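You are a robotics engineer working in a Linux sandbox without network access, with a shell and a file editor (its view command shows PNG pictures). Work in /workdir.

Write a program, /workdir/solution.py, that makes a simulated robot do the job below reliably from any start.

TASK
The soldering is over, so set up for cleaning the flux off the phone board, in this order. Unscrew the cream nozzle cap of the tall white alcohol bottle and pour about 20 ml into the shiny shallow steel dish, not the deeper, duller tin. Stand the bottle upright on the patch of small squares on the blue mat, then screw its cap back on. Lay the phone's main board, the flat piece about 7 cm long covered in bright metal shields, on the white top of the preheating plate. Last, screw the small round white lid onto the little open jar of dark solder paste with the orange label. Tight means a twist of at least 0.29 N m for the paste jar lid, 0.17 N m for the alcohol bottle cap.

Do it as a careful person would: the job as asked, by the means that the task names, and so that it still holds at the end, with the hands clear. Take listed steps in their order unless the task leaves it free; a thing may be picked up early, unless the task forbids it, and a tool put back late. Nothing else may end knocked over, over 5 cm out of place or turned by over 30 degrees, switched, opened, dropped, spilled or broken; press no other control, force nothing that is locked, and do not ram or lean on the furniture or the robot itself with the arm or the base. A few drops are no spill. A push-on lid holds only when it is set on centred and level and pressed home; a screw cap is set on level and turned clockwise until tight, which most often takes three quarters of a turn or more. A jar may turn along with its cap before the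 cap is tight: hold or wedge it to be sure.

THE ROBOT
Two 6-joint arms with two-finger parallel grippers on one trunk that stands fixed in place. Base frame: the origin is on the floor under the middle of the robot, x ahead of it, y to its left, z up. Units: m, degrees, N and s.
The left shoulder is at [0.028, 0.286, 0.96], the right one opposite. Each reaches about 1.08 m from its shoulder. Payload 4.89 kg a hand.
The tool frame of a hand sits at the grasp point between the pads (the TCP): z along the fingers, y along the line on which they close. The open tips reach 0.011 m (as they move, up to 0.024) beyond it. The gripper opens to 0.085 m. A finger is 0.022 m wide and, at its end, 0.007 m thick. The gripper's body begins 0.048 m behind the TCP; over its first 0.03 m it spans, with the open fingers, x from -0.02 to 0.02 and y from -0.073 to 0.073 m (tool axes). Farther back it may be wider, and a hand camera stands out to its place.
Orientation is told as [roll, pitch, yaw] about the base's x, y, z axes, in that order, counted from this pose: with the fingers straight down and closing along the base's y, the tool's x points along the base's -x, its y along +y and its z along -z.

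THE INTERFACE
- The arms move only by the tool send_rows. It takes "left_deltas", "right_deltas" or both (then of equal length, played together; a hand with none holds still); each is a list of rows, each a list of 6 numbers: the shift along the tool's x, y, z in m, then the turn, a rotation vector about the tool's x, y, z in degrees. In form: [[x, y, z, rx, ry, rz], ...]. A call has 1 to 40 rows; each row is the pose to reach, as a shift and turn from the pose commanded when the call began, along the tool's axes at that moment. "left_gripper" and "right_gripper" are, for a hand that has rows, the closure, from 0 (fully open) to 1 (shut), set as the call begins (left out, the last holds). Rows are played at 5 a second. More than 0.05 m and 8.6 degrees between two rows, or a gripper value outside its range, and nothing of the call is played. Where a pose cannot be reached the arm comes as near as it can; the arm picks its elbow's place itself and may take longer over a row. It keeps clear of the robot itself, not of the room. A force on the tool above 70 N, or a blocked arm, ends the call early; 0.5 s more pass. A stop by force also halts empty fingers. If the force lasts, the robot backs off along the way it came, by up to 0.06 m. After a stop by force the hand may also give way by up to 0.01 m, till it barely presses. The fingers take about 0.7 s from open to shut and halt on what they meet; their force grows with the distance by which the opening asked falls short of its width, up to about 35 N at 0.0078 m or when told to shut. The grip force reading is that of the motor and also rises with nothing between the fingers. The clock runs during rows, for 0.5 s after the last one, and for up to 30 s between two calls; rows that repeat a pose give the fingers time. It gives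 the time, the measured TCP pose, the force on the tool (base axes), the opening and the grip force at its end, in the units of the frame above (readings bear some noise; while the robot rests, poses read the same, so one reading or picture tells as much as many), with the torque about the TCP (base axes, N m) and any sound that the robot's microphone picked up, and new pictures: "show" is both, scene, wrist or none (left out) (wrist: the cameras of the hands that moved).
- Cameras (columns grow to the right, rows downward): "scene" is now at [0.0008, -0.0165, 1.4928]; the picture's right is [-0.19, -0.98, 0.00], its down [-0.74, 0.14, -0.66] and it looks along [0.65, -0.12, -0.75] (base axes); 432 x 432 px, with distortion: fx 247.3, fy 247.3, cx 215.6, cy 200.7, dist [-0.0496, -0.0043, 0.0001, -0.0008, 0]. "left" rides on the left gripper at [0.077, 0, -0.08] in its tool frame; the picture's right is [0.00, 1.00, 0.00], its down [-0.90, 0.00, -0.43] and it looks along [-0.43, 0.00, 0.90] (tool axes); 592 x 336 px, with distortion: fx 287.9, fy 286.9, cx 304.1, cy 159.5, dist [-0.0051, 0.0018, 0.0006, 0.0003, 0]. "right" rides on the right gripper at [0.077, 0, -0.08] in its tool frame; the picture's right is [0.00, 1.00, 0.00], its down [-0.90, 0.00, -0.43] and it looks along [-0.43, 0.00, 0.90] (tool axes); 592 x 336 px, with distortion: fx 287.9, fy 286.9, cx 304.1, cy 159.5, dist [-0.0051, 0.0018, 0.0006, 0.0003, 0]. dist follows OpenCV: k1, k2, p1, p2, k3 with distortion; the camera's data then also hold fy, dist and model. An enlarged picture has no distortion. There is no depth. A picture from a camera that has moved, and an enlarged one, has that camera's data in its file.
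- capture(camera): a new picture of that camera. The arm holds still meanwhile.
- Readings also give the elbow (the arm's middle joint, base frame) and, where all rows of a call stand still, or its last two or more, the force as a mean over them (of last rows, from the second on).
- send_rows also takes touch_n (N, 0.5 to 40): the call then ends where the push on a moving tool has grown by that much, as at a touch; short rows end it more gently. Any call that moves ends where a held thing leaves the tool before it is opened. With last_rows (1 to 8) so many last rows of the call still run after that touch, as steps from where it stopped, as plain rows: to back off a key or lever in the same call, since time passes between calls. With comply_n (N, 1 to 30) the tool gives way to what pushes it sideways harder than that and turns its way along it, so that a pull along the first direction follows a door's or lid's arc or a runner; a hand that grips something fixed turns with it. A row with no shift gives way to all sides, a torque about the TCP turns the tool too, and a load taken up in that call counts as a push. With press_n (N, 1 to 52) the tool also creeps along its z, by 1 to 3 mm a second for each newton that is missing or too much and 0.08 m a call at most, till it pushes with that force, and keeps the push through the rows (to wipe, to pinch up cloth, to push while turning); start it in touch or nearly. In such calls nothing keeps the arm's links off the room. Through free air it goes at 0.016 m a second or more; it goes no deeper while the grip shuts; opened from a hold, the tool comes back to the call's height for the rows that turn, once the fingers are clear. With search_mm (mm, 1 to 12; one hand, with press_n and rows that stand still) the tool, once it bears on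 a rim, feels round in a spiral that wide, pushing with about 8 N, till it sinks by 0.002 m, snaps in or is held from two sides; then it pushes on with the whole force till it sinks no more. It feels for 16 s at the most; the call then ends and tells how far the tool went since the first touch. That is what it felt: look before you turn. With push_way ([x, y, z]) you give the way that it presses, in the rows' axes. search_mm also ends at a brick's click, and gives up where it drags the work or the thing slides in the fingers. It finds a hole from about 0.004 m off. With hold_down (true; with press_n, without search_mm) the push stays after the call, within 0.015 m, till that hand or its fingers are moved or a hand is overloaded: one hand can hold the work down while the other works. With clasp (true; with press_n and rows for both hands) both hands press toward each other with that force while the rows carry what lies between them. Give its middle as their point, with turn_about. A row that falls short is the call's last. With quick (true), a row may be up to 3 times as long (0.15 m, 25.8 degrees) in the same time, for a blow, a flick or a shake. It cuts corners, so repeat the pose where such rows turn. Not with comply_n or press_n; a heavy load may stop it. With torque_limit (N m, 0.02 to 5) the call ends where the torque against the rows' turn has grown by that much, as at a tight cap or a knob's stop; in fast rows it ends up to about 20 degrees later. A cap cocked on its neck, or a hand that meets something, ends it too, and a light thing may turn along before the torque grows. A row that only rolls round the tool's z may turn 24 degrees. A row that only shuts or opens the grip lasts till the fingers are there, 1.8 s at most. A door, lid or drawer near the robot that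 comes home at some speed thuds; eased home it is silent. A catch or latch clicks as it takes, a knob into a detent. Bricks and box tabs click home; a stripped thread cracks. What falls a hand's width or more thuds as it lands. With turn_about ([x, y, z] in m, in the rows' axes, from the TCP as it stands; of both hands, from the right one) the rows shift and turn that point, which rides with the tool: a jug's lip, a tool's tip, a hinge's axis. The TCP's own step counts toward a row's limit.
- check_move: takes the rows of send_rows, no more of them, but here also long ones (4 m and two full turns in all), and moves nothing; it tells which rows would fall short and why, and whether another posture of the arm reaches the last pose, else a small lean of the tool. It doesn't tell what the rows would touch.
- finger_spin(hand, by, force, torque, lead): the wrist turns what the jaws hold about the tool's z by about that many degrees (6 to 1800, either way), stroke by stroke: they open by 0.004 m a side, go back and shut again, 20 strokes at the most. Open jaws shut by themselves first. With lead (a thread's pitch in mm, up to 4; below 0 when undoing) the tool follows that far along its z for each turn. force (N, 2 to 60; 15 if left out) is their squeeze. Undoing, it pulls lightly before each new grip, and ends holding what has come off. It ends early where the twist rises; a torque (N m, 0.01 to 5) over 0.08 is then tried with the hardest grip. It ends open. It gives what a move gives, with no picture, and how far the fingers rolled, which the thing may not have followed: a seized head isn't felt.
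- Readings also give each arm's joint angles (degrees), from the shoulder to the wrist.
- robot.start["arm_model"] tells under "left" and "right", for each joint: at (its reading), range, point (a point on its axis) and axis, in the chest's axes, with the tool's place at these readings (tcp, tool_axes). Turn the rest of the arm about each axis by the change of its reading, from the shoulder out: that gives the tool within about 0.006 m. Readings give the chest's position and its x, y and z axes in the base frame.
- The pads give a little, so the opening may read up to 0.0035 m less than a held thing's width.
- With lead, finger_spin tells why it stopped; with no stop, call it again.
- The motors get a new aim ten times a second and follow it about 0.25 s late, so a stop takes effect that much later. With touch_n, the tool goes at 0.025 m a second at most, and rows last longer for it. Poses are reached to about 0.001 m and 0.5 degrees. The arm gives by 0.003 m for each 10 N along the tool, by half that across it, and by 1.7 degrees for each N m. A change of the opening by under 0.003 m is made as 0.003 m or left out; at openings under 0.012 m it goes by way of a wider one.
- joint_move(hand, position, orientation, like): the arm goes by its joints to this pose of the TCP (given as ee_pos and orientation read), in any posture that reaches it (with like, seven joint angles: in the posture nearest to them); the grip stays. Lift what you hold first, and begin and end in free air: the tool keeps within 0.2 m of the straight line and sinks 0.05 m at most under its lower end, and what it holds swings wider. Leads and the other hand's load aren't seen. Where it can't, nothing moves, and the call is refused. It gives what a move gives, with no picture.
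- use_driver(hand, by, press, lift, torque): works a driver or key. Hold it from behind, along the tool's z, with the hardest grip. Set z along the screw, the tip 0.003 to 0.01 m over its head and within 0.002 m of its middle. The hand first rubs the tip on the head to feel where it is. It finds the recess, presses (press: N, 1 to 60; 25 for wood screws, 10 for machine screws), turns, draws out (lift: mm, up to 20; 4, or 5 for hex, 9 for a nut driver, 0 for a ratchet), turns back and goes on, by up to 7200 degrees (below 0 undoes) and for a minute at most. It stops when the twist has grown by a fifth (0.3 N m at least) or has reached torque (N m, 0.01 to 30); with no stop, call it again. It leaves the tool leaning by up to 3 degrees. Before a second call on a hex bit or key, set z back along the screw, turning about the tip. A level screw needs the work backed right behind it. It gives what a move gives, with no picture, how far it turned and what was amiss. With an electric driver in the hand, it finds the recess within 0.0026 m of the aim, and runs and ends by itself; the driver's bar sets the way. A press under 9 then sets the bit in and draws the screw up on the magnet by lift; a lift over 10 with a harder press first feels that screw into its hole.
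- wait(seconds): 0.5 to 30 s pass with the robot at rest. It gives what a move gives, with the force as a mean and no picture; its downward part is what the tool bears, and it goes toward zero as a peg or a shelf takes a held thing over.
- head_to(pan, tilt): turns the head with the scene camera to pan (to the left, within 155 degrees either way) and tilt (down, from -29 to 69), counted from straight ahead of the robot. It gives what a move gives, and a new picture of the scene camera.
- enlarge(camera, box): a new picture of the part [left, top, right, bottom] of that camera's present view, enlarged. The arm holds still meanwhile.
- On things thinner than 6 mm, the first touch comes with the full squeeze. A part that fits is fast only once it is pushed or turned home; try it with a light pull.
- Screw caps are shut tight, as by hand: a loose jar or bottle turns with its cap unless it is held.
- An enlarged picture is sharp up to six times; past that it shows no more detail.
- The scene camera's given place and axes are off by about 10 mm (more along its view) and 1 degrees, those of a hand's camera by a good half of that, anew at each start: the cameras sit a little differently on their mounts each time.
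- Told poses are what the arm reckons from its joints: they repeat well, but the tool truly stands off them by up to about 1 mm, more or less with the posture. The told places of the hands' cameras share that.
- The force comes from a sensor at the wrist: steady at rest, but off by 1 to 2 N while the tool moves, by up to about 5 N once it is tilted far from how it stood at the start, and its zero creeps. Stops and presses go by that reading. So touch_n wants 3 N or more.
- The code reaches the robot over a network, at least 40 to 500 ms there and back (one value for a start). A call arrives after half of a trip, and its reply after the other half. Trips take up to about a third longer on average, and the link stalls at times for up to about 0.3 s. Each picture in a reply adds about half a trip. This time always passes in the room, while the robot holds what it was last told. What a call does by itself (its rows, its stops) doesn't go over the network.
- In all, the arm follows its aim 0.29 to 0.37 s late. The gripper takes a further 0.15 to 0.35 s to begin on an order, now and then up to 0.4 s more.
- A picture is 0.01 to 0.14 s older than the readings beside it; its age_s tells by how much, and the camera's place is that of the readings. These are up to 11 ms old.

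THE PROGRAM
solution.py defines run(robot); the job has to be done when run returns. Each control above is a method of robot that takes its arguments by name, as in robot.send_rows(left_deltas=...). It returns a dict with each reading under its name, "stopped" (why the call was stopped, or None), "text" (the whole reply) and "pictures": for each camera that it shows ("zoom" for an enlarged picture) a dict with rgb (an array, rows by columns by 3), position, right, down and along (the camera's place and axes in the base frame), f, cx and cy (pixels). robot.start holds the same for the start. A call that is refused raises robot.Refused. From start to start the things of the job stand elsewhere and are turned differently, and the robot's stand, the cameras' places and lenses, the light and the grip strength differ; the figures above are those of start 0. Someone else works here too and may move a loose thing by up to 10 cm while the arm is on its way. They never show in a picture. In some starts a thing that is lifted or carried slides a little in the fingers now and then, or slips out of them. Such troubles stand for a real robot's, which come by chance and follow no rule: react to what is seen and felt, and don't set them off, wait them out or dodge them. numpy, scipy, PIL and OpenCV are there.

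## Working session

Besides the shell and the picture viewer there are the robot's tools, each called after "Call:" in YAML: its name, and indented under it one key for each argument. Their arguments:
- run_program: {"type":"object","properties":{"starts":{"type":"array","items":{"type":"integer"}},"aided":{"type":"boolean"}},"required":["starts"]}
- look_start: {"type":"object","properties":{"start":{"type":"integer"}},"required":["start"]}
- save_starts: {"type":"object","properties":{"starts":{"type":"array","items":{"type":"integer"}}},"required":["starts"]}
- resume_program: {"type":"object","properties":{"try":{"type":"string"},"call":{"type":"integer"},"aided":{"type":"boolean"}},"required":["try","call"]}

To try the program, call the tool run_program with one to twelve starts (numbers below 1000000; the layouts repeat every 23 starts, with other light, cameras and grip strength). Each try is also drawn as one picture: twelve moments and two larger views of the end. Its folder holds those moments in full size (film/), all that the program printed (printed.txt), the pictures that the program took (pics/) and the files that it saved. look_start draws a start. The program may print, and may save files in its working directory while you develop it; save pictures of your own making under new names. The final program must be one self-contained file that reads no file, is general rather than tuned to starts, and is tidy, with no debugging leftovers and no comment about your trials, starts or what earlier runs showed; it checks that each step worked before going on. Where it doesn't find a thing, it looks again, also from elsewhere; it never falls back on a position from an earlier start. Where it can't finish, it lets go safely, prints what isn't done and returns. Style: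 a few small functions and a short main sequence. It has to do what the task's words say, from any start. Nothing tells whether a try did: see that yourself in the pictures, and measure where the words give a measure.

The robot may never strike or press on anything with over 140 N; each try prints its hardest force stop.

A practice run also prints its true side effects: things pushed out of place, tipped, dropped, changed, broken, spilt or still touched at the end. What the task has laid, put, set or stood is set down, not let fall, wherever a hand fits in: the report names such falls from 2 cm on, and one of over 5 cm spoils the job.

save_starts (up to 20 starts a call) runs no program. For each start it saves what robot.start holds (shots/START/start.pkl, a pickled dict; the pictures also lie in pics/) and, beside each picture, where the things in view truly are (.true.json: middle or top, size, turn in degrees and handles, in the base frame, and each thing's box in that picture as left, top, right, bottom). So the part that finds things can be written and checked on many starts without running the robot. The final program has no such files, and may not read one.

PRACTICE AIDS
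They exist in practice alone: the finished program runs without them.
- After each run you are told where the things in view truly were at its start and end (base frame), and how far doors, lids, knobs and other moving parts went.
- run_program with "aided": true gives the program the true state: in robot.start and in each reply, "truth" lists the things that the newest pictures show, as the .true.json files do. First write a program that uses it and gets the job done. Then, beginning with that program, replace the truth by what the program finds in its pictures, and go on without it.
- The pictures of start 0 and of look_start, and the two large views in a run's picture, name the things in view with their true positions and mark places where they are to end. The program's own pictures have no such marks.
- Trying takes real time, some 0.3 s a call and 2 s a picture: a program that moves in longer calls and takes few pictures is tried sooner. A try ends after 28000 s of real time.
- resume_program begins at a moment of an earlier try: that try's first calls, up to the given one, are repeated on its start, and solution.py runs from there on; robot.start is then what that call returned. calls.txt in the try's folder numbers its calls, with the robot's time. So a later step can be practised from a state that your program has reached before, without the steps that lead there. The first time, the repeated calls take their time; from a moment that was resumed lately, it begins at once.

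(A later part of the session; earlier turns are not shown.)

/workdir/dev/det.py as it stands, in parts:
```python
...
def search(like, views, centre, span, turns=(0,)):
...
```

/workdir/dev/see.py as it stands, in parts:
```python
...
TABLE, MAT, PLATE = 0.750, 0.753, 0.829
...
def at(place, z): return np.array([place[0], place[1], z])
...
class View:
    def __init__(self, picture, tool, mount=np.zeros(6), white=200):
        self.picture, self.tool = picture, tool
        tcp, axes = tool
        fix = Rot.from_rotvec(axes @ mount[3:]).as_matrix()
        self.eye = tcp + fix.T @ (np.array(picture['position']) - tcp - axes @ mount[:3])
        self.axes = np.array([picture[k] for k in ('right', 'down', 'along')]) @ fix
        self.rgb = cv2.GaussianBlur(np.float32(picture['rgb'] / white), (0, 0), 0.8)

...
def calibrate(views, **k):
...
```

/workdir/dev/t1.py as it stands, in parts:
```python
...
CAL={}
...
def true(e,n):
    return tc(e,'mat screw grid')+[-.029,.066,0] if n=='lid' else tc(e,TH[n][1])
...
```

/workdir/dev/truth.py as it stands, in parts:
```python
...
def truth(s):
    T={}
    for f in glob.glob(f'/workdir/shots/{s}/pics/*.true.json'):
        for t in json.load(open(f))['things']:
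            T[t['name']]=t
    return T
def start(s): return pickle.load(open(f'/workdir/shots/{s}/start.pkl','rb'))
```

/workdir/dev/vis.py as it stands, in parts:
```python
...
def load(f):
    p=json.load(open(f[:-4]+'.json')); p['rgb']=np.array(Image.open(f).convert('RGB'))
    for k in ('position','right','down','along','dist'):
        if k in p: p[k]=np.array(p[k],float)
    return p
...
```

```bash
cd /workdir; cat dev/plib.py; cat dev/p7.py; cat dev/data.py; cat dev/t1.py; cat dev/t2.py; cat dev/mk.sh
```

```text
import numpy as np, cv2, pickle, json
from scipy.spatial.transform import Rotation as Rot
np.set_printoptions(precision=4, suppress=True, linewidth=200)
DOWN = np.diag([-1.0, 1.0, -1.0])
Z = np.array([0, 0, 1.0])
def rot(axis, deg): return Rot.from_rotvec(np.radians(deg) * np.asarray(axis, float)).as_matrix()
def down(yaw=0): return rot(Z, yaw) @ DOWN
def side(az, dec):
    """fingers point along azimuth az, dec degrees below level, camera on top"""
    a, d = np.radians([az, dec])
    z = np.array([np.cos(a)*np.cos(d), np.sin(a)*np.cos(d), -np.sin(d)])
    x = np.array([np.cos(a)*np.sin(d), np.sin(a)*np.sin(d), np.cos(d)])
    return np.column_stack([x, np.cross(z, x), z])
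class Bot:
    def __init__(s, robot):
        s.r = robot; s.last = robot.start; s.T = {}; s.n = 0; s.note(robot.start); s.cmd = {h: s.pose(h) for h in ('left','right')}
    def note(s, rep):
        if 'left_ee_pos' in rep: s.last = rep
        tr = rep.get('truth')
        if tr:
            for t in (tr['things'] if isinstance(tr, dict) and 'things' in tr else tr):
                if isinstance(t, dict): s.T[t['name']] = t
        return rep
    def call(s, name, **k):
        s.n += 1
        return s.note(getattr(s.r, name)(**k))
    def pose(s, h):
        return np.array(s.last[h+'_ee_pos']), Rot.from_euler('xyz', s.last[h+'_orientation'], degrees=True).as_matrix() @ DOWN
    def rows(s, h, p, R, step=0.04, turn=7):
        p0, R0 = s.cmd[h]
        p = p0 if p is None else np.asarray(p, float); R = R0 if R is None else R
        e0, e1 = (Rot.from_matrix(M @ DOWN).as_euler('xyz', degrees=True) for M in (R0, R))
        mid = -25 if h == 'left' else 15
        e0[2], e1[2] = ((e[2]-mid+180) % 360-180+mid for e in (e0, e1))
        n = min(40, max(1, int(np.ceil(max(np.linalg.norm(p-p0)/step, np.linalg.norm(e1-e0)/turn)))))
        return [np.r_[R0.T @ (p-p0)*t, Rot.from_matrix(R0.T @ Rot.from_euler('xyz', e0+(e1-e0)*t, degrees=True).as_matrix() @ DOWN).as_rotvec(degrees=True)].tolist() for t in np.arange(1, n+1)/n]
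    def move(s, h, p=None, R=None, step=0.04, turn=7, grip=None, hold=0, **k):
        rows = s.rows(h, p, R, step, turn); rows = (rows + [rows[-1]]*hold)[:40]
        return s.rel(h, rows, grip, **k)
    def sync(s, h, wait=0.5):
        if wait: s.call('wait', seconds=wait)
        s.cmd[h] = s.pose(h)
    def rel(s, h, rows, grip=None, **k):
        k[h+'_deltas'] = [list(map(float, r)) for r in rows]
        if grip is not None: k[h+'_gripper'] = float(np.clip(1-grip/0.085, 0, 1))
        rep = s.call('send_rows', **k)
        if rep['stopped'] and 'as much as' not in rep['stopped']: print('   stopped', s.n, rep['stopped'][:130])
        if rep['stopped'] or 'press_n' in k or 'comply_n' in k: s.cmd[h] = s.pose(h)
        else:
            p, R = s.cmd[h]; r = np.array(rows[-1], float)
            s.cmd[h] = p + R @ r[:3], R @ Rot.from_rotvec(r[3:], degrees=True).as_matrix()
            m = s.pose(h)
            if np.linalg.norm(m[0]-s.cmd[h][0]) > 0.007 or np.linalg.norm(m[1]-s.cmd[h][1]) > 0.08:
                s.extra(rep); s.show(h); raise RuntimeError(f'fell short {s.cmd[h][0]}')
        if rep['stopped'] and ('blocked' in rep['stopped'] or 'limit' in rep['stopped']): s.show(h); raise RuntimeError(rep['stopped'])
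        return rep
    def path(s, h, poses, **k):
        p0, R0 = s.cmd[h]
        return s.rel(h, [np.r_[R0.T @ (p-p0), Rot.from_matrix(R0.T @ R).as_rotvec(degrees=True)] for p, R in poses], **k)
    def spin(s, h, **k):
        rep = s.call('finger_spin', hand=h, **k); s.extra(rep); s.show(h, 'spin'); s.cmd[h] = s.pose(h); return rep
    def tr(s, *names):
        print('     T', [[v for k, v in s.T.get(n, {}).items() if k not in ('size','name','foot_top_z')] for n in names])
    def grip(s, h, w, n=1): return s.rel(h, [[0]*6]*n, grip=w)
    def show(s, h, tag=''):
        L = s.last
        print(s.n, tag, h, 't', L['t'], L[h+'_ee_pos'], L[h+'_orientation'], 'F', L[h+'_force'], 'T', L[h+'_torque'], 'w', L[h+'_grip_width'], L[h+'_finger_force'])
    def extra(s, rep):
        print('   |', ' | '.join(l for l in rep['text'].split('\n') if not l.startswith(('left_', 'right_', 'chest', 'head', 't:', 'truth')))[:1500])
    def c(s, n): t = s.T[n]; return np.array(t.get('centre', t.get('top')))
def zoom(b, cam, P, half):
    p, R = b.pose(cam); c = p+R@[0.077,0,-0.08]; A = np.array([[0,1,0],[-.9017,0,-.4324],[-.4324,0,.9017]])@R.T
    q = A@(np.array(P)-c); u = 304+288*q[0]/q[2]; v = 160+287*q[1]/q[2]; h = 288*half/q[2]
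    return b.call('enlarge', camera=cam, box=[max(0,int(u-h)), max(0,int(v-h)), min(592,int(u+h)), min(336,int(v+h))])
NAMES = ['alcohol bottle','alcohol bottle cap','steel dipping dish','phone main board','solder paste jar','paste jar lid']
class Log(Bot):
    def __init__(s, robot): s.log = []; s.shots = []; s.tag = ''; super().__init__(robot)
    def call(s, name, **k):
        rep = super().call(name, **k)
        s.log.append(dict(n=s.n, name=name, tag=s.tag, **{a: v for a, v in rep.items() if a not in ('pictures','text')}))
        if 'sound' in rep['text'] or 'heard' in rep['text']: print(s.n, s.tag, end=''); s.extra(rep)
        return rep
def reach(w): return -0.0332+np.sqrt(0.0573**2-(w/2-0.0065)**2)
def natural(h, P, dec):
    s = 1 if h == 'right' else -1; d = np.array(P[:2])-[0.06, -0.42*s]
    return np.degrees(np.arctan2(d[1], d[0])+s*np.arccos((0.127+0.25*np.cos(np.radians(dec)))/np.linalg.norm(d)))
def hd(az): return np.array([np.cos(np.radians(az)), np.sin(np.radians(az)), 0])
def at(P, z): return np.array([P[0], P[1], z])
def screw(b, C, z, yc, w, limit, n=8, span=45):
    z = b.cmd['left'][0][2]
    for k in range(n):
        if k:
            b.grip('left', w+0.009); b.move('left', at(C, z), down(yc+span), turn=8.5); b.grip('left', 0)
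        t0 = b.last['left_torque'][2]; f0 = b.last['left_force'][2]
        r = b.path('left', [(at(C, z-0.002-a/360*0.0035), down(yc+span-a)) for a in np.linspace(0, 2*span, 19)], torque_limit=limit); b.show('left', f'screw t0 {t0} f0 {f0}')
        z = b.pose('left')[0][2]
        if r['stopped']:
            for i in range(3): b.rel('left', [[0,0,0,0,0,2],[0,0,0,0,0,4]]); b.show('left', 'more'); b.tr(*NAMES[:2], *NAMES[4:])
            return True
        b.move('left', at(C, z)); b.tr(*NAMES[:2], *NAMES[4:])
def run(robot):
    b = Log(robot)
    try: job(b)
    finally: pickle.dump(b.log, open('log.pkl', 'wb'))
def job(b):
    G = b.c('mat screw grid'); PL = b.c('preheating plate top'); DEC = 24
    b.tag = 'survey'
    b.move('left', [0.52, 0.28, 1.05], down(-90), show='wrist')
    b.move('right', [0.6, -0.05, 1.04], side(180, 64.4), show='wrist')
    b.tag = 'to bottle'
    B = b.c('alcohol bottle'); az = natural('right', B, DEC) - (18 if B[0]-G[0] > 0.05 else 0); R = side(az, DEC); f = hd(az)
    b.move('right', at(B-0.1*f, 0.98), down(az-180)); b.move('right', at(B-0.1*f, 0.92), R, show='wrist')
    for i in range(3):
        B = b.c('alcohol bottle'); b.move('right', at(B-0.07*f, 0.92)); b.move('right', at(B-0.07*f, 0.83), grip=0.065, show='wrist')
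        if np.linalg.norm(B-b.c('alcohol bottle')) < 0.003: break
        print('bottle moved'); b.move('right', at(B-0.07*f, 0.92))
    b.tag = 'grasp bottle'
    b.move('right', at(B-0.008*f, 0.806), step=0.015); b.grip('right', 0); b.show('right'); b.call('capture', camera='right')
    yc = az-180; b.tag = 'unscrew'
    b.move('left', at(B, 0.98), down(yc), grip=0.036); b.move('left', at(B, 0.92), step=0.02, show='wrist')
    z = 0.870
    for k in range(8):
        b.move('left', at(B, z), down(yc-45), step=0.012); b.grip('left', 0); z += 0.0007
        b.move('left', at(B, z), down(yc+45), turn=6, show='wrist'); b.show('left', 'unscrew'); b.tr('alcohol bottle cap', 'alcohol bottle')
        r = b.move('left', at(B, z+0.008), step=0.001, touch_n=4)
        if not r['stopped']: break
        b.move('left', at(B, z)); b.grip('left', 0.033)
    zoff = z; b.tag = 'lift cap'
    b.move('left', at(B, 0.92), step=0.015, show='wrist'); b.show('left'); b.tr('alcohol bottle cap')
    b.call('capture', camera='scene'); D = b.c('steel dipping dish'); b.tag = 'cap away'
    al = natural('left', D+[0,0.2,0], 25); V = D-0.2*hd(al)
    b.move('left', at(B+0.1*f, 0.95), down(yc)); b.move('left', at(V, 0.95), side(al, 25), show='wrist')
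    b.tag = 'lift bottle'; p0, R0 = b.cmd['right']; lip0 = at(B, 0.856)+0.009*f
    b.move('right', p0+0.045*Z, step=0.015, show='wrist'); b.tr('alcohol bottle')
    D = b.c('steel dipping dish'); ap = natural('right', D, DEC)-10; g = hd(ap)
    def pose(th):
        Q = rot(np.cross(Z, g), th) @ rot(Z, ap-az); t = np.radians(th)
        lip = at(D, 0.795+max(0.106*np.cos(t), 0)+0.0105*np.sin(t)) - 0.008*g
        return lip+Q@(p0-lip0), Q@R0
    b.move('right', *pose(0), step=0.025, show='wrist'); b.tr('alcohol bottle')
    b.move('left', at(V, 0.83), show='wrist'); b.tag = 'pour'
    D = b.c('steel dipping dish'); b.move('right', *pose(0), step=0.025)
    b.path('right', [pose(t) for t in range(5, 61, 5)], show='wrist'); b.tr('alcohol bottle'); zoom(b, 'left', D, 0.04)
    for th in (70, 75, 80, 83, 86):
        b.path('right', [pose(th-2), pose(th-1), pose(th)]); b.call('wait', seconds=2); zoom(b, 'left', D, 0.04)
    b.path('right', [pose(t) for t in range(84, -1, -6)], show='wrist'); b.tr('alcohol bottle')
    b.tag = 'stand'; b.move('left', at(V, 0.98)); b.move('left', [0.52, G[1]+0.2, 1.0], down(-90), show='both')
    J = b.c('solder paste jar'); S = G+[0.06 if J[0] < G[0] else -0.06, -0.02 if J[1] > G[1]-0.01 else 0.0, 0]
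    a2 = natural('right', S, DEC)-15; f2 = hd(a2); yc = a2-180
    b.move('right', at(S-0.008*f2, 0.853), side(a2, DEC), step=0.025, show='wrist'); b.tr('alcohol bottle')
    b.move('right', at(S-0.008*f2, 0.82), step=0.01); b.move('right', at(S-0.008*f2, 0.80), step=0.001, touch_n=4, show='wrist'); b.show('right'); b.tr('alcohol bottle')
    b.tag = 'recap'; B = b.c('alcohol bottle')
    b.move('left', at(B, 0.96), down(yc+45)); b.move('left', at(B, 0.90), step=0.02, show='wrist'); b.tr('alcohol bottle cap', 'alcohol bottle')
    b.move('left', at(B, 0.865), step=0.001, touch_n=4); b.show('left', zoff); b.call('capture', camera='right'); b.tr('alcohol bottle cap')
    screw(b, B, 0, yc, 0.0245, 0.26); b.call('capture', camera='right'); b.tr('alcohol bottle cap', 'alcohol bottle')
    b.grip('left', 0.04); b.move('left', at(B, 0.96), step=0.02); b.move('left', [0.52, G[1]+0.2, 1.0], down(-90))
    b.grip('right', 0.065); b.move('right', at(S-0.07*f2, 0.84), step=0.015); b.move('right', at(S-0.12*f2, 0.98))
    b.tag = 'to board'; b.move('right', at(b.c('phone main board'), 1.0), down(0), show='wrist')
    for i in range(3):
        P = b.c('phone main board'); y = (b.T['phone main board']['yaw']+90+90) % 180-90
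        b.move('right', at(P, 0.93), down(y), grip=0.052); b.move('right', at(P, 0.83), show='wrist')
        if np.linalg.norm(P-b.c('phone main board')) < 0.003: break
        print('board moved')
    b.tag = 'board'; b.move('right', at(P, 0.78), step=0.015); b.move('right', at(P, 0.765), step=0.001, touch_n=4); b.sync('right')
    b.move('right', b.cmd['right'][0]+Z*(reach(0.04)-reach(0.052)+0.0001)); b.grip('right', 0); b.show('right', 'board')
    b.move('right', at(P, 0.79), step=0.006, show='wrist'); b.tr('phone main board')
    b.move('right', at(P, 0.875), step=0.02); b.move('right', at(PL, 0.875), down(0), step=0.03, show='wrist'); b.tr('phone main board'); b.show('right')
    b.move('right', at(PL, 0.845), step=0.001, touch_n=4); b.show('right'); b.grip('right', 0.055); b.move('right', at(PL, 0.92), step=0.02, show='wrist'); b.tr('phone main board')
    b.move('right', [0.55, -0.25, 0.98], down(-90))
    b.tag = 'to lid'; b.call('capture', camera='left')
    for i in range(3):
        L = b.c('paste jar lid'); y = np.degrees(np.arctan2(*(B-L)[1::-1])); y = (y+200) % 360-200
        b.move('left', at(L, 0.95), down(y), grip=0.048); b.move('left', at(L, 0.83), show='wrist')
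        if np.linalg.norm(L-b.c('paste jar lid')) < 0.003: break
        print('lid moved')
    b.tag = 'lid'; b.move('left', at(L, 0.7772), step=0.012); b.grip('left', 0); b.show('left')
    b.move('left', at(L, 0.825), step=0.012, show='wrist'); b.tr('paste jar lid')
    J = b.c('solder paste jar'); y = np.degrees(np.arctan2(*(B-J)[1::-1])); y = max((y+270) % 360-270, -150)
    b.move('left', at(L, 0.92)); b.move('left', at(J, 0.92), down(y+30), show='wrist'); J = b.c('solder paste jar')
    b.move('left', at(J, 0.82), step=0.02, show='wrist'); b.tr('paste jar lid', 'solder paste jar')
    b.move('left', at(J, 0.80), step=0.001, touch_n=4); b.show('left')
    screw(b, J, 0, y, 0.0355, 0.3, n=2, span=30); b.tag = 'lift jar'
    p = b.cmd['left'][0]; b.move('left', p+0.025*Z, step=0.008, show='wrist'); b.tr('paste jar lid', 'solder paste jar')
    W = at([min(B[0]-0.11, J[0]) if J[0] < B[0] else max(B[0]+0.11, J[0]), J[1]], p[2]+0.04); a3 = 90; f3 = hd(a3)
    b.move('left', W, step=0.02); b.move('left', W, down(-90+40), show='wrist'); b.tr('paste jar lid', 'solder paste jar')
    b.move('right', at(W-0.08*f3, 0.93), side(a3, 22)); b.move('right', at(W-0.08*f3, 0.82), grip=0.055, show='wrist')
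    b.move('right', at(W-0.011*f3, W[2]-0.043), step=0.012, show='wrist'); b.grip('right', 0); b.show('right'); b.show('left'); b.tag = 'tighten'
    b.call('enlarge', camera='scene', box=[120, 150, 260, 290])
    screw(b, W, 0, -90, 0.0355, 0.42, span=40); b.call('capture', camera='right'); b.tr('paste jar lid', 'solder paste jar')
    b.grip('right', 0.055); b.move('right', at(W-0.08*f3, 0.83), step=0.015); b.move('right', at(W-0.15*f3, 0.95)); b.tag = 'jar back'
    b.move('left', W, down(y)); b.move('left', at(J, 0.815), step=0.02); b.move('left', at(J, 0.79), step=0.001, touch_n=4); b.grip('left', 0.05)
    b.move('left', at(J, 0.96), step=0.02, show='wrist'); b.tr('paste jar lid', 'solder paste jar')
import pickle, glob, re, numpy as np
from vis import *
DS={int(re.search(r'start(\d+)',f).group(1)):pickle.load(open(f,'rb')) for f in sorted(glob.glob('/workdir/runs/016_start*/shots.pkl'))}
for S in DS.values():
    for e in S.values():
        for k in ('position','right','down','along','dist'):
            if k in e['pic']: e['pic'][k]=np.array(e['pic'][k],float)
def tc(e,n): t=e['T'][n]; return np.array(t.get('centre',t.get('top')))
from data import *
from det import *
import time, sys
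np.set_printoptions(precision=1)
TH=dict(cap=(like_cap,'alcohol bottle',TABLE),dish=(like_dish,'steel dipping dish',TABLE),jar=(like_jar,'solder paste jar',MAT),lid=(like_lid,'paste jar lid',MAT),board=(like_board,'phone main board',TABLE),patch=(like_patch,'mat screw grid',MAT),plate=(like_plate,'preheating plate top',PLATE))
CAL={}
for s,S in DS.items():
    for h in ('left','right'):
        E=[e for t,e in S.items() if e['hand']==h and t.startswith(('start','survey'))]
        if len(E)<2: continue
        CAL[s,h]=calibrate([View(dict(E[0]['pic'],rgb=np.max([e['pic']['rgb'] for e in E],0)),E[0]['pose'])])[0], calibrate([View(e['pic'],e['pose']) for e in E])[1]
def V(s,t): e=DS[s][t]; return View(e['pic'],e['pose'],*CAL[s,e['hand']])
def true(e,n):
    return tc(e,'mat screw grid')+[-.029,.066,0] if n=='lid' else tc(e,TH[n][1])
def rep(F,T):
    p,sc=F[0]; other=max([f[1] for f in F if np.linalg.norm(f[0][:2]-p[:2])>.02],default=0); return f'{(p[:2]-T[:2])*1000} {sc:.2f}/{other:.2f}'
if __name__=='__main__':
  for s,S in DS.items():
    VV=[V(s,t) for t in S if t in('survey0_right','survey0_left','survey2_right','survey2_left')]; e=S['survey2_right']; G=true(e,'patch'); print(s,end=' '); t0=time.time()
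    for n in sys.argv[1:]:
        like,name,z=TH[n]
        if n=='plate': F=search(like,[V(s,'survey1_right')],np.array([.8,-.1,z]),.15)
        elif n=='patch': F=search(like,VV,np.array([.55,.12,z]),.15)
        else: F=search(like,VV,at(G+[0,-.12,0],z),(.16,.27),range(0,360,15) if n=='board' else [0])
        print(n,rep(F,true(e,n)),end=' | ')
    print(round(time.time()-t0,1))
from t1 import *
R={}
for s,S in DS.items():
    if 'cap0' not in S: continue
    for t in ('board0','board1','capside','cap0','cap1','dish0','dish1','dish2','lid0','lid1','jar0','jar1'):
        if t not in S: continue
        n=t.rstrip('012').replace('side',''); like,_,z=TH[n]; e=S[t]; T=true(e,n)
        F=search(like,[V(s,t)],at(T,z)+[.001,.001,0],.11,range(0,360,15) if n=='board' else [0]); p,sc=F[0]
        other=max([f[1] for f in F if np.linalg.norm(f[0][:2]-p[:2])>.02],default=0)
        d=at(p[:3]-T,0); y=e['pose'][1][:,1]; x=np.cross(y,-Z)
        R.setdefault(t,[]).append([d@x*1000,d@y*1000,sc,other])
np.set_printoptions(precision=2,linewidth=250)
for t,r in R.items():
    r=np.array(r); print(t,'x',r[:,0].round(1),'y',r[:,1].round(1),'mean',r[:,:2].mean(0),'min',r[:,2].min().round(2),'other',r[:,3].max().round(2))
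#!/bin/bash
cat /workdir/dev/plib.py "$@" > /workdir/solution.py
```

```bash
cd /workdir; cat dev/p9.py; echo ------; cat dev/p10.py; echo -----; cat dev/t3.py; echo ----; cat dev/vis.py; echo ----; cat dev/mont.py; echo; cat dev/kin.py; cat dev/truth.py; cat dev/lg.py
```

```text
def at(P, z): return np.array([P[0], P[1], z])
def hd(az): return np.array([np.cos(np.radians(az)), np.sin(np.radians(az)), 0])
def natural(h, P, dec):
    s = 1 if h == 'right' else -1; d = np.array(P[:2])-[0.06, -0.42*s]
    return np.degrees(np.arctan2(d[1], d[0])+s*np.arccos((0.127+0.25*np.cos(np.radians(dec)))/np.linalg.norm(d)))
def run(robot):
    b = Bot(robot); S = {}
    try: job(b, S)
    except Exception as e: print(repr(e))
    pickle.dump(S, open('shots.pkl', 'wb'))
def job(b, S):
    rng = np.random.default_rng(int(b.last['left_ee_pos'][0]*1e4))
    def keep(tag, h, rep):
        p = rep['pictures'].get('zoom') or rep['pictures'][h]
        S[tag] = dict(pic=p, hand=h, pose=b.pose(h), w=b.last[h+'_grip_width'], T=dict(b.T))
    def look(tag, h, p, R, **k): keep(tag, h, b.move(h, np.array(p)+np.r_[rng.normal(0, .002, 2), 0], R, step=0.048, turn=8, hold=1, show='wrist', **k))
    for h in ('left', 'right'): keep('start_'+h, h, b.r.start)
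    b.move('left', [0.52, 0.30, 1.05], down(0))
    look('survey0_right', 'right', [0.6, -0.05, 1.04], side(180, 64.4))
    look('survey1_right', 'right', [0.74, -0.10, 1.04], down(0))
    look('survey2_right', 'right', [0.53, -0.05, 1.0], down(90))
    B, D, P, J, L = (b.c(n) for n in ('alcohol bottle', 'steel dipping dish', 'phone main board', 'solder paste jar', 'paste jar lid'))
    y = (b.T['phone main board']['yaw']+180) % 180-90
    look('board0', 'right', at(P, 0.93), down(y), grip=0.052)
    if np.linalg.norm((P-B)[:2]) > 0.12: look('board1', 'right', at(P, 0.81), None); b.move('right', at(P, 0.95))
    az = natural('right', B, 24)-8; f = hd(az); b.move('right', at(B-0.08*f, 0.96), side(az, 24), grip=0.065)
    look('capside', 'right', at(B-0.07*f, 0.84), None)
    b.move('right', at(B-0.08*f, 0.98)); b.move('right', [0.5, -0.4, 1.0], down(-90))
    look('survey0_left', 'left', [0.6, 0.0, 1.04], side(180, 64.4))
    look('survey2_left', 'left', [0.53, 0.0, 1.0], down(-90)); B = b.c('alcohol bottle')
    look('cap0', 'left', at(B, 0.96), down(-90), grip=0.04); look('cap1', 'left', at(B, 0.915), None); b.move('left', at(B, 0.94))
    look('dish0', 'left', at(D, 0.94), down(-90))
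    al = natural('left', D+[0,0.2,0], 25); V = D-0.2*hd(al); b.move('left', at(V, 0.95), side(al, 25))
    look('dish1', 'left', at(V, 0.84), None); keep('dish2', 'left', zoom(b, 'left', D, 0.04)); b.move('left', at(V, 0.95))
    y = rng.uniform(-150, -30)
    look('lid0', 'left', at(L, 0.92), down(y), grip=0.05); look('lid1', 'left', at(L, 0.815), None); b.move('left', at(L, 0.92)); J = b.c('solder paste jar')
    look('jar0', 'left', at(J, 0.92), down(rng.uniform(-130, -50))); look('jar1', 'left', at(J, 0.85), None)
------
def at(P, z): return np.array([P[0], P[1], z])
def hd(az): return np.array([np.cos(np.radians(az)), np.sin(np.radians(az)), 0])
def natural(h, P, dec):
    s = 1 if h == 'right' else -1; d = np.array(P[:2])-[0.06, -0.42*s]
    return np.degrees(np.arctan2(d[1], d[0])+s*np.arccos((0.127+0.25*np.cos(np.radians(dec)))/np.linalg.norm(d)))
def run(robot):
    b = Bot(robot); S = {}
    try: job(b, S)
    except Exception as e: print(repr(e))
    pickle.dump(S, open('shots.pkl', 'wb'))
def job(b, S):
    rng = np.random.default_rng(int(b.last['left_ee_pos'][0]*1e4))
    def keep(tag, h, rep):
        p = rep['pictures'].get('zoom') or rep['pictures'][h]
        S[tag] = dict(pic=p, hand=h, pose=b.pose(h), w=b.last[h+'_grip_width'], T=dict(b.T))
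    def look(tag, h, p, R, **k): keep(tag, h, b.move(h, np.array(p)+np.r_[rng.normal(0, .002, 2), 0], R, step=0.048, turn=8, hold=1, show='wrist', **k))
    for h in ('left', 'right'): keep('start_'+h, h, b.r.start)
    for i,(x,y) in enumerate([(.55,.08),(.55,-.12),(.45,-.12),(.45,.08)]): look(f'survey{i}_left','left',[x,y,1.04],down(0))
    L=b.c('mat screw grid')+[-.029,.066,0]
    for y in (100,10,-80,-170):
        look(f'lid0_{y}','left',at(L,.92),down(y),grip=.05); look(f'lid1_{y}','left',at(L,.815),None)
        if y==10: b.call('wait',seconds=2); keep('lid2_10','left',b.call('capture',camera='left'))
        b.move('left',at(L,.92))
-----
from t1 import *
ims=[]
def over(v,P,box,k=4):
    im=cv2.resize(np.uint8((v.picture['rgb']/255.)**.6*255),None,fx=k,fy=k,interpolation=cv2.INTER_CUBIC)
    for u,w in zip(*v.pixels(P)): cv2.circle(im,(int(u*k+k/2),int(w*k+k/2)),1,(255,0,0),-1)
    return im[box[1]*k:box[3]*k,box[0]*k:box[2]*k]
for s in (38,):
    S=pickle.load(open(f'../runs/017_start{s}/shots.pkl','rb'))
    E=[e for t,e in S.items() if t.startswith('survey')]
    pic=dict(E[0]['pic'],rgb=np.max([e['pic']['rgb'] for e in E],0)); m=calibrate([View(pic,E[0]['pose'])])[0]; w=CAL[s,'left'][1]
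    print({k:v for k,v in pic.items() if k!='rgb'})
    for e in list(S.values())[2:]: p,A=e['pose']; print((A.T@(e['pic']['position']-p)*1000), A.T@e['pic']['along']*1000)
    v=View(pic,E[0]['pose'],m); ims.append(over(v,finger_outline()[0]@v.tool[1].T+v.tool[0],(100,190,500,336)))
    e=S['lid2_10']; v=View(e['pic'],e['pose'],m,w); p=search(like_lid,[v],at(true(e,'lid'),MAT),.02)[0][0]
    F=finger_outline()[0]; F[:,1]-=np.sign(F[:,1])*(.085-e['w'])/2; F[:,2]+=.021-.0114
    ims.append(over(v,np.r_[ring(v,p[None],.0177,.007,0)[0],F@v.tool[1].T+v.tool[0]],(100,130,500,280)))
mont(ims,'m.png',1,590)
----
import numpy as np, cv2, json, glob
from PIL import Image
from mont import mont
np.set_printoptions(precision=4, suppress=True, linewidth=200)
def load(f):
    p=json.load(open(f[:-4]+'.json')); p['rgb']=np.array(Image.open(f).convert('RGB'))
    for k in ('position','right','down','along','dist'):
        if k in p: p[k]=np.array(p[k],float)
    return p
def proj(p,P):
    Q=(np.asarray(P,float)-p['position'])@np.array([p['right'],p['down'],p['along']]).T
    x,y=Q[...,0]/Q[...,2],Q[...,1]/Q[...,2]
    if 'dist' in p:
        k1,k2,p1,p2,k3=p['dist']; r=x*x+y*y; s=1+r*(k1+r*(k2+r*k3))
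        x,y=x*s+2*p1*x*y+p2*(r+2*x*x), y*s+p1*(r+2*y*y)+2*p2*x*y
    return np.stack([p['f']*x+p['cx'],p.get('fy',p['f'])*y+p['cy']],-1)
def ray(p,u,v): return p['along']+(u-p['cx'])/p['f']*p['right']+(v-p['cy'])/p.get('fy',p['f'])*p['down']
def onz(p,u,v,z): d=ray(p,u,v); return p['position']+d*(z-p['position'][2])/d[2]
def circ(c,r,z,n=90): a=np.linspace(0,2*np.pi,n); return np.stack([c[0]+r*np.cos(a),c[1]+r*np.sin(a),z+0*a],-1)
def draw(p,curves,k=3,box=None):
    im=cv2.resize(p['rgb'],None,fx=k,fy=k,interpolation=cv2.INTER_CUBIC)
    for C in curves:
        for u,v in proj(p,C): cv2.circle(im,(int((u+.5)*k),int((v+.5)*k)),1,(255,0,0),-1)
    if box: im=im[box[1]*k:box[3]*k,box[0]*k:box[2]*k]
    return im
def samp(p,P):
    uv=proj(p,P).astype(np.float32); return cv2.remap(p['rgb'].astype(np.float32),uv[...,0],uv[...,1],cv2.INTER_LINEAR)
----
import sys
from PIL import Image, ImageDraw
def mont(files, out, cols=3, h=336):
    ims=[Image.open(f).convert('RGB') if isinstance(f,str) else Image.fromarray(f) for f in files]
    ims=[i.resize((int(i.width*h/i.height),h),Image.LANCZOS) for i in ims]
    for i,f in zip(ims,files):
        if isinstance(f,str): ImageDraw.Draw(i).text((3,3),'/'.join(f.split('/')[-3::2]),fill=(255,0,0))
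    rows=[ims[i:i+cols] for i in range(0,len(ims),cols)]
    W=Image.new('RGB',(max(sum(i.width for i in r) for r in rows),h*len(rows)))
    for y,r in enumerate(rows):
        x=0
        for i in r: W.paste(i,(x,y*h)); x+=i.width
    W.save(out)
if __name__=='__main__':
    mont(sys.argv[3:], '/workdir/dev/m.png', int(sys.argv[1]), int(sys.argv[2]))

import numpy as np, pickle
from scipy.spatial.transform import Rotation as Rot
np.set_printoptions(precision=4, suppress=True, linewidth=200)
M=pickle.load(open('/workdir/shots/0/start.pkl','rb'))['arm_model']
def fk(h,q):
    m=M[h]; P=np.array(m['point']+[m['tcp']]); A=np.array(m['axis'])
    for j in range(7):
        if j==2: continue
        R=Rot.from_rotvec(np.radians(q[j]-m['at'][j])*A[j]); P[j+1:]=P[j]+R.apply(P[j+1:]-P[j]); 
        if j<6: A[j+1:]=R.apply(A[j+1:])
    return P+[0,0,0.96]
import json,glob,pickle
def truth(s):
    T={}
    for f in glob.glob(f'/workdir/shots/{s}/pics/*.true.json'):
        for t in json.load(open(f))['things']:
            T[t['name']]=t
    return T
def start(s): return pickle.load(open(f'/workdir/shots/{s}/start.pkl','rb'))
import sys
from kin import *
L=pickle.load(open(f'/workdir/runs/{sys.argv[1]}/log.pkl','rb'))
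N={'alcohol bottle':'right','alcohol bottle cap':'left','steel dipping dish':None,'phone main board':'right','solder paste jar':'left','paste jar lid':'left'}
D=np.diag([-1.,1,-1]); last={}
for r in L:
    T={t['name']:t for t in r.get('truth') or []}
    for n,h in N.items():
        if n not in T or 'left_ee_pos' not in r: continue
        c=np.array(T[n]['centre']); rel=None
        if h and r[h+'_finger_force']>10 and r[h+'_grip_width']>0.005:
            R=Rot.from_euler('xyz',r[h+'_orientation'],degrees=True).as_matrix()@D; rel=R.T@(c-r[h+'_ee_pos'])
            if np.linalg.norm(rel)>0.045: rel=None
        if n in last:
            c0,rel0,n0,ti=last[n]
            if rel is not None and rel0 is not None:
                if np.linalg.norm(rel-rel0)>0.0018 or (abs(T[n]['tilt']-ti)>2 and abs(r[h+'_orientation'][1])<1 and ti<30): print('slide',n,n0,r['n'],r['tag'],r['t'],rel0*1000,rel*1000,ti,T[n]['tilt'])
            elif np.linalg.norm(c-c0)>0.004 and rel is None: print('moved',n,n0,r['n'],r['tag'],r['t'],c0,c,T[n]['tilt'],'L',r['left_ee_pos'],'R',r['right_ee_pos'])
        last[n]=c,rel,r['n'],T[n]['tilt']
    if r['stopped'] and 'as much' not in r['stopped'] and 'torque grew' not in r['stopped']: print('stop',r['n'],r['tag'],r['stopped'][:90],'L',r['left_ee_pos'],'R',r['right_ee_pos'])
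    for k in r:
        if 'sound' in k or 'heard' in k: print(r['n'],k,r[k])
```

View /workdir/start0/pics/000_scene.png

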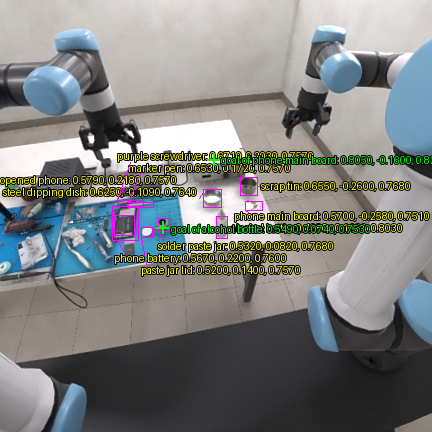

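```bash
cd /workdir/dev; cat > t4.py <<'E'
from t1 import *
np.set_printoptions(precision=2, linewidth=200)
for s in (36,38):
    S=pickle.load(open(f'../runs/017_start{s}/shots.pkl','rb'))
    rel=[]
    for t,e in list(S.items()):
        p,A=e['pose']; pic=e['pic']; C=np.array([pic[k] for k in ('right','down','along')])
        print(t, (A.T@(pic['position']-p)*1000), (C@A).ravel()*100, (np.array(pic['position'])-p-A@[.077,0,-.08])*1000)
E
python t4.py
```

```text
start_left [ 78.2  -0.4 -81.5] [  0.08 100.     0.15 -90.25   0.14 -43.07 -43.07  -0.1   90.25] [-1.2 -0.4  1.5]
start_right [ 77.    0.8 -80.4] [  0.04 100.     0.14 -90.22   0.09 -43.12 -43.12  -0.11  90.22] [-0.   0.8  0.4]
survey0_left [ 78.1  -0.4 -81.2] [  0.09 100.     0.04 -90.23   0.09 -43.1  -43.1    0.01  90.23] [-1.1 -0.4  1.2]
survey1_left [ 78.1   -0.16 -81.6 ] [  0.09 100.     0.16 -90.27   0.16 -43.03 -43.03  -0.11  90.27] [-1.1  -0.16  1.6 ]
survey2_left [ 78.06  -0.6  -81.34] [  0.09 100.     0.18 -90.28   0.16 -43.02 -43.02  -0.12  90.28] [-1.06 -0.6   1.33]
survey3_left [ 78.1   -0.24 -81.4 ] [  0.1  100.     0.07 -90.25   0.12 -43.08 -43.08  -0.01  90.25] [-1.1  -0.24  1.4 ]
lid0_100 [ 77.25   1.38 -81.27] [  0.19  99.99   0.14 -90.3    0.23 -42.98 -42.98  -0.04  90.29] [-1.31 -0.48  1.27]
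lid1_100 [ 77.24   1.48 -81.07] [  0.14 100.     0.05 -90.3    0.14 -42.99 -42.98   0.03  90.3 ] [-1.41 -0.48  1.07]
lid0_10 [ 78.22   0.05 -81.16] [  0.09 100.     0.16 -90.26   0.16 -43.06 -43.06  -0.09  90.27] [-1.21 -0.16  1.17]
lid1_10 [ 78.24  -0.05 -81.36] [  0.15 100.     0.13 -90.27   0.19 -43.02 -43.01  -0.06  90.28] [-1.21 -0.26  1.37]
lid2_10 [ 78.22   0.05 -81.36] [  0.16 100.     0.16 -90.25   0.21 -43.06 -43.05  -0.08  90.27] [-1.21 -0.16  1.37]
lid0_-80 [ 76.71  -1.41 -81.4 ] [  0.16 100.    -0.1  -90.21   0.1  -43.15 -43.15   0.16  90.21] [-1.33 -0.53  1.4 ]
lid1_-80 [ 76.58  -1.1  -81.  ] [  0.1  100.    -0.07 -90.2    0.05 -43.18 -43.18   0.12  90.19] [-1.   -0.61  1.  ]
lid0_-170 [ 75.8    0.07 -81.03] [  0.13 100.    -0.19 -90.27   0.04 -43.01 -43.02   0.23  90.27] [-1.17 -0.29  1.03]
lid1_-170 [ 75.68   0.15 -81.33] [  0.23 100.    -0.18 -90.28   0.12 -43.   -43.     0.25  90.27] [-1.27 -0.39  1.33]
start_left [ 75.8   0.2 -81.4] [  0.01 100.    -0.03 -90.17   0.   -43.24 -43.24   0.04  90.17] [1.2 0.2 1.4]
start_right [ 76.8  -0.7 -80.7] [ -0.06 100.    -0.06 -90.2   -0.07 -43.17 -43.17   0.03  90.2 ] [ 0.2 -0.7  0.7]
survey0_left [ 75.6   0.2 -81.2] [  0.01 100.    -0.09 -90.15  -0.04 -43.28 -43.28   0.09  90.15] [1.4 0.2 1.2]
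survey1_left [ 75.8    0.44 -81.4 ] [  0.01 100.     0.   -90.18   0.01 -43.21 -43.21  -0.01  90.18] [1.2  0.44 1.4 ]
survey2_left [ 76.06   0.4  -81.53] [ -0.   100.    -0.04 -90.21  -0.01 -43.17 -43.17   0.04  90.21] [0.94 0.4  1.53]
survey3_left [ 75.8    0.16 -81.4 ] [  0.02 100.    -0.1  -90.16  -0.04 -43.25 -43.25   0.11  90.16] [1.2  0.16 1.4 ]
lid0_100 [ 77.1   -1.05 -81.3 ] [ -0.09  99.99   0.19 -90.27   0.   -43.05 -43.04  -0.21  90.26] [1.05 0.08 1.3 ]
lid1_100 [ 76.98  -1.1  -81.3 ] [ -0.04 100.     0.2  -90.24   0.05 -43.09 -43.09  -0.19  90.24] [1.09 0.21 1.3 ]
lid0_10 [ 75.71   0.19 -81.4 ] [ -0.07 100.     0.02 -90.2   -0.06 -43.19 -43.19  -0.05  90.19] [1.23 0.41 1.4 ]
lid1_10 [ 75.79   0.31 -81.6 ] [  0.06 100.     0.04 -90.21   0.06 -43.15 -43.15  -0.    90.22] [1.13 0.51 1.6 ]
lid2_10 [ 75.89   0.32 -81.5 ] [  0.06 100.     0.05 -90.2    0.08 -43.18 -43.18  -0.01  90.2 ] [1.03 0.51 1.5 ]
lid0_-80 [ 76.96   1.18 -81.4 ] [ -0.09  99.99  -0.24 -90.3   -0.18 -42.95 -42.95   0.18  90.31] [1.17 0.17 1.4 ]
lid1_-80 [ 76.87   1.17 -81.5 ] [ -0.   100.    -0.23 -90.31  -0.1  -42.94 -42.95   0.2   90.31] [1.17 0.07 1.5 ]
lid0_-170 [ 78.06   0.02 -81.4 ] [  0.07 100.     0.08 -90.39   0.09 -42.79 -42.78  -0.05  90.39] [1.05 0.16 1.4 ]
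lid1_-170 [ 77.91  -0.17 -81.4 ] [ -0.01 100.     0.11 -90.36   0.03 -42.84 -42.84  -0.11  90.36] [0.87 0.33 1.4 ]
```

```bash
cd /workdir/dev; python - <<'E'
s=open('see.py').read()
old=s[s.index("        fix = Rot.from_rotvec"):s.index("        self.rgb =")]
new='''        turned = axes @ Rot.from_rotvec(-mount[3:]).as_matrix()
        self.eye = tcp + turned @ (CAMERA_PLACE - mount[:3])
        self.axes = CAMERA_AXES @ turned.T
'''
s=s.replace(old,new).replace("def at(", "CAMERA_PLACE = np.array([0.077, 0, -0.08])\nCAMERA_AXES = np.array([[0, 1, 0], [-0.9026, 0, -0.4305], [-0.4305, 0, 0.9026]])\n\ndef at(",1)
open('see.py','w').write(s)
E
cat > t5.py <<'E'
from t1 import *
np.set_printoptions(precision=2, linewidth=200)
for s in (36,38):
    S=pickle.load(open(f'../runs/017_start{s}/shots.pkl','rb'))
    E=[e for t,e in S.items() if t.startswith('survey')]
    pic=dict(E[0]['pic'],rgb=np.max([e['pic']['rgb'] for e in E],0)); m=calibrate([View(pic,E[0]['pose'])])[0]; w=CAL[s,'left'][1]
    print(m*1000)
    for t,e in S.items():
        if not t.startswith('lid'): continue
        v=View(e['pic'],e['pose'],m,w); T=true(e,'lid'); p,sc=search(like_lid,[v],at(T,MAT),.02)[0]
        d=at(p[:3]-T,0); print(t,d[:2]*1000,(e['pose'][1].T@d)[:2]*1000,round(sc,2))
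E
python t5.py; time python t2.py
```

```text
[-1.14  0.68 -4.1  -0.01  0.    0.01]
lid0_100 [-0.6 -1.2] [1.08 0.8 ] 0.67
lid1_100 [ 0.  -0.8] [0.79 0.14] 0.64
lid0_10 [-0.9  0.3] [0.83 0.45] 0.7
lid1_10 [-0.6  0. ] [0.59 0.11] 0.63
lid2_10 [-0.6  0. ] [0.59 0.11] 0.61
lid0_-80 [0.3 1.1] [1.03 0.49] 0.7
lid1_-80 [-0.1  0.3] [ 0.31 -0.05] 0.65
lid0_-170 [ 0.6 -0.5] [0.5 0.6] 0.73
lid1_-170 [0.5 0. ] [0.49 0.09] 0.71
[-0.16  3.02 -9.87 -1.74  0.    2.32]
lid0_100 [0.7 0.1] [ 0.02 -0.71] 0.66
lid1_100 [ 0.2 -0.2] [ 0.23 -0.16] 0.59
lid0_10 [ 0.  -0.5] [ 0.09 -0.49] 0.68
lid1_10 [-0.2 -0.1] [ 0.21 -0.06] 0.59
lid2_10 [ 0.  -0.1] [ 0.02 -0.1 ] 0.57
lid0_-80 [-0.4  0. ] [ 0.07 -0.39] 0.69
lid1_-80 [-0.3  0.1] [ 0.15 -0.28] 0.63
lid0_-170 [0.1 0.6] [ 0.2  -0.57] 0.69
lid1_-170 [0.2 0.3] [ 0.25 -0.26] 0.69
board0 x [ 3.  -0.7  0.2  0.8 -1.8  2.6 -0.5  1.4  1.2  1.2] y [-1.7  1.4 -0.9 -0.5  1.4 -2.5  1.8  0.2 -2.7  2.1] mean [ 0.72 -0.13] min 0.57 other 0.43
board1 x [ 1.7  0.6 -0.7  1.   1.8] y [-1.3 -1.2  0.1  0.2 -0.3] mean [ 0.87 -0.49] min 0.51 other 0.38
capside x [1.5 0.8 1.4 1.4 0.6 1.5 0.7 0.9 0.7 1.5] y [-0.2  0.   0.9 -0.6  0.5 -0.8  0.  -0.   0.5  0.5] mean [1.1  0.08] min 0.65 other 0.47
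cap0 x [-0.2 -1.8 -0.7 -0.  -0.7 -0.1  0.1 -0.4 -1.3 -1.3] y [-0.2 -0.3 -1.   0.1 -1.4 -0.   0.5 -0.2  0.2  0.4] mean [-0.64 -0.19] min 0.61 other 0.25
cap1 x [-0.5 -1.8 -1.2 -0.1 -0.3 -0.2 -0.1 -0.1 -1.  -1.1] y [-0.5 -0.7 -0.8  0.2 -0.6  0.1  0.1 -0.3  0.2  0.4] mean [-0.64 -0.19] min 0.6 other 0.24
dish0 x [ 0.3 -1.  -0.1  1.2  0.2  1.   1.4  0.8 -0.3 -0.7] y [-1.2 -1.2 -2.4 -0.4 -3.4 -1.4 -0.1 -1.7 -1.6 -0.9] mean [ 0.28 -1.43] min 0.62 other 0.32
dish1 x [ -0.1  -0.7   4.    3.5 -89.   -0.9   3.   -1.   -0.7  -2.6] y [-1.7  0.9 -0.3 -0.8 -1.5 -1.9  1.8 -1.8 -0.6  0.4] mean [-8.47 -0.55] min 0.08 other 0.36
dish2 x [-1.  -1.3  3.   3.5 11.1 -0.   1.1  0.3 -1.4 -2.7] y [ -1.4  -0.1  -0.   -0.6 -26.8  -0.5   0.7  -0.6   0.2   0.5] mean [ 1.25 -2.86] min 0.17 other 0.32
lid0 x [-0.4 -1.5 -0.5  0.8 -0.7  0.2  0.9  0.2 -1.3 -1.7] y [-0.4 -0.2 -0.9  0.7 -2.7 -0.9  0.8 -0.7 -0.8  0.2] mean [-0.39 -0.49] min 0.68 other 0.41
lid1 x [ 0.3 -0.7 -0.8  0.2  0.1  0.2  0.3 -0.  -0.6 -0.7] y [ 0.4 -0.2 -0.2  0.7 -0.7 -0.1  0.2 -0.4 -0.1  0.5] mean [-0.17  0.01] min 0.63 other 0.3
jar0 x [-1.1 -1.5  0.2  0.6 -0.1  0.1  0.8  0.5 -0.7 -0.7] y [ 0.4 -0.1 -1.   0.5 -2.3  0.1  0.6 -0.5  0.2  0.3] mean [-0.19 -0.18] min 0.88 other 0.46
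jar1 x [-1.1 -0.8 -0.1  0.3  0.3  0.2  0.4  0.4 -0.8 -0.3] y [ 0.6 -0.2 -0.7  0.4 -1.   0.7  0.3 -0.2  0.2  0.7] mean [-0.15  0.08] min 0.89 other 0.46
real	0m25.138s
user	0m20.867s
sys	0m6.182s
```

```bash
cd /workdir/dev; df -h /workdir | tail -1; du -sh ../runs; python - <<'E'
from truth import *
import numpy as np
np.set_printoptions(precision=3,suppress=True,linewidth=200)
L=np.array([start(s)['left_ee_pos']+start(s)['right_ee_pos'] for s in range(23)]); print(L.min(0),L.max(0))
for s in range(23):
    T=truth(s); G=np.array(T['mat screw grid'].get('top',T['mat screw grid'].get('centre'))) if 'mat screw grid' in T else None
    print(s,G[:2],*[ (np.array(T[n]['centre'])-G)[:2] if n in T else None for n in ('alcohol bottle','steel dipping dish','phone main board','solder paste jar')])
print(T['mat screw grid'],T['preheating plate top'])
E
ls ../runs/011_start0 ../runs/011_start0/pics | tr '\n' ' '
```

```text
/dev/vda        252G  1.8G   80G   3% /
365M	../runs
[ 0.513  0.136  1.011  0.509 -0.412  1.014] [ 0.692  0.359  1.114  0.66  -0.143  1.116]
0 [0.549 0.074] [-0.081 -0.187] [ 0.076 -0.183] [ 0.021 -0.332] [-0.017  0.008]
1 [0.549 0.124] [-0.05 -0.22] [ 0.069 -0.19 ] [-0.001 -0.299] [-0.122  0.034]
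2 [0.549 0.124] [-0.096 -0.156] [ 0.097 -0.202] [ 0.026 -0.111] [-0.09  -0.016]
3 [0.549 0.174] [ 0.086 -0.185] [ 0.08  -0.094] [-0.074 -0.236] [-0.124 -0.009]
4 [0.599 0.124] [ 0.019 -0.169] [-0.081 -0.162] [ 0.008 -0.236] [0.063 0.003]
5 [0.549 0.124] [-0.116 -0.213] [ 0.062 -0.165] [-0.06  -0.275] [0.043 0.016]
6 [0.549 0.174] [-0.019 -0.089] [ 0.09  -0.096] [ 0.04  -0.196] [-0.012  0.013]
7 [0.499 0.124] [-0.072 -0.112] [ 0.09  -0.208] [ 0.016 -0.289] [-0.06   0.004]
8 [0.549 0.174] [-0.084 -0.222] [-0.001 -0.317] [-0.123 -0.293] [-0.109 -0.018]
9 [0.549 0.174] [-0.011 -0.104] [ 0.016 -0.236] [-0.079 -0.234] [-0.094 -0.028]
10 [0.499 0.074] [-0.119 -0.146] [ 0.064 -0.176] [ 0.015 -0.32 ] [0.051 0.02 ]
11 [0.549 0.124] [-0.051 -0.302] [ 0.111 -0.194] [ 0.023 -0.316] [-0.123  0.003]
12 [0.549 0.074] [-0.099 -0.14 ] [ 0.075 -0.14 ] [-0.035 -0.314] [0.034 0.019]
13 [0.599 0.174] [-0.072 -0.236] [ 0.094 -0.224] [-0.069 -0.161] [-0.011 -0.025]
14 [0.499 0.124] [-0.117 -0.204] [ 0.    -0.339] [-0.008 -0.242] [0.056 0.062]
15 [0.549 0.174] [ 0.029 -0.189] [ 0.114 -0.22 ] [-0.114 -0.098] [-0.007 -0.007]
16 [0.549 0.174] [-0.009 -0.16 ] [ 0.071 -0.145] [-0.099 -0.112] [0.044 0.005]
17 [0.499 0.124] [-0.079 -0.178] [ 0.115 -0.161] [-0.049 -0.254] [ 0.077 -0.015]
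18 [0.499 0.124] [-0.094 -0.283] [ 0.069 -0.182] [-0.023 -0.147] [0.044 0.06 ]
19 [0.499 0.124] [-0.093 -0.099] [ 0.114 -0.103] [-0.014 -0.238] [0.003 0.011]
20 [0.549 0.174] [-0.054 -0.105] [ 0.068 -0.144] [-0.049 -0.317] [-0.113 -0.028]
21 [0.599 0.174] [-0.08  -0.307] [ 0.081 -0.164] [-0.014 -0.311] [0.055 0.055]
22 [0.549 0.124] [-0.088 -0.283] [ 0.092 -0.108] [-0.097 -0.127] [ 0.068 -0.001]
{'name': 'mat screw grid', 'top': [0.549, 0.124, 0.753], 'size': [0.09, 0.17], 'yaw': -90.0} {'name': 'preheating plate top', 'top': [0.805, -0.11, 0.829], 'size': [0.196, 0.116], 'yaw': -90.0}
../runs/011_start0: calls.txt film film.png log.pkl pics printed.txt solution.py  ../runs/011_start0/pics: 000_left.json 000_left.png 000_right.json 000_right.png 000_scene.json 000_scene.png 001_left.json 001_left.png 002_right.json 002_right.png 005_right.json 005_right.png 008_right.json 008_right.png 012_right.json 012_right.png 014_left.json 014_left.png 018_left.json 018_left.png 026_left.json 026_left.png 034_left.json 034_left.png 042_left.json 042_left.png 045_left.json 045_left.png 046_scene.json 046_scene.png 048_left.json 048_left.png 050_right.json 050_right.png 051_right.json 051_right.png 052_left.json 052_left.png 055_right.json 055_right.png 056_zoom.json 056_zoom.png 060_zoom.json 060_zoom.png 064_zoom.json 064_zoom.png 067_zoom.json 067_zoom.png 071_zoom.json 071_zoom.png 075_zoom.json 075_zoom.png 076_right.json 076_right.png 078_left.json 078_left.png 078_scene.json 078_scene.png 079_right.json 079_right.png 081_right.json 081_right.png 084_left.json 084_left.png 087_right.json 087_right.png 093_right.json 093_right.png 101_right.json 101_right.png 104_right.json 104_right.png 111_right.json 111_right.png 113_right.json 113_right.png 117_right.json 117_right.png 120_left.json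 120_left.png 122_left.json 122_left.png 125_left.json 125_left.png 127_left.json 127_left.png 129_left.json 129_left.png 139_left.json 139_left.png 142_left.json 142_left.png 144_right.json 144_right.png 145_right.json 145_right.png 147_zoom.json 147_zoom.png 164_right.json 164_right.png 173_left.json 173_left.png 
```

```bash
cd /workdir/runs/011_start0/pics; python ../../../dev/mont.py 3 300 008_right.png 012_right.png 051_right.png 055_right.png 081_right.png 087_right.png 056_zoom.png 075_zoom.png 084_left.png; cat 075_zoom.json
```

```text
{"position": [0.616, 0.1291, 0.9345], "right": [-0.9992, -0.0407, 0.0023], "down": [-0.0329, 0.7717, -0.6351], "along": [0.024, -0.6347, -0.7724], "f": 1167.8, "cx": 304.5, "cy": 487.3, "age_s": 0.028}
```

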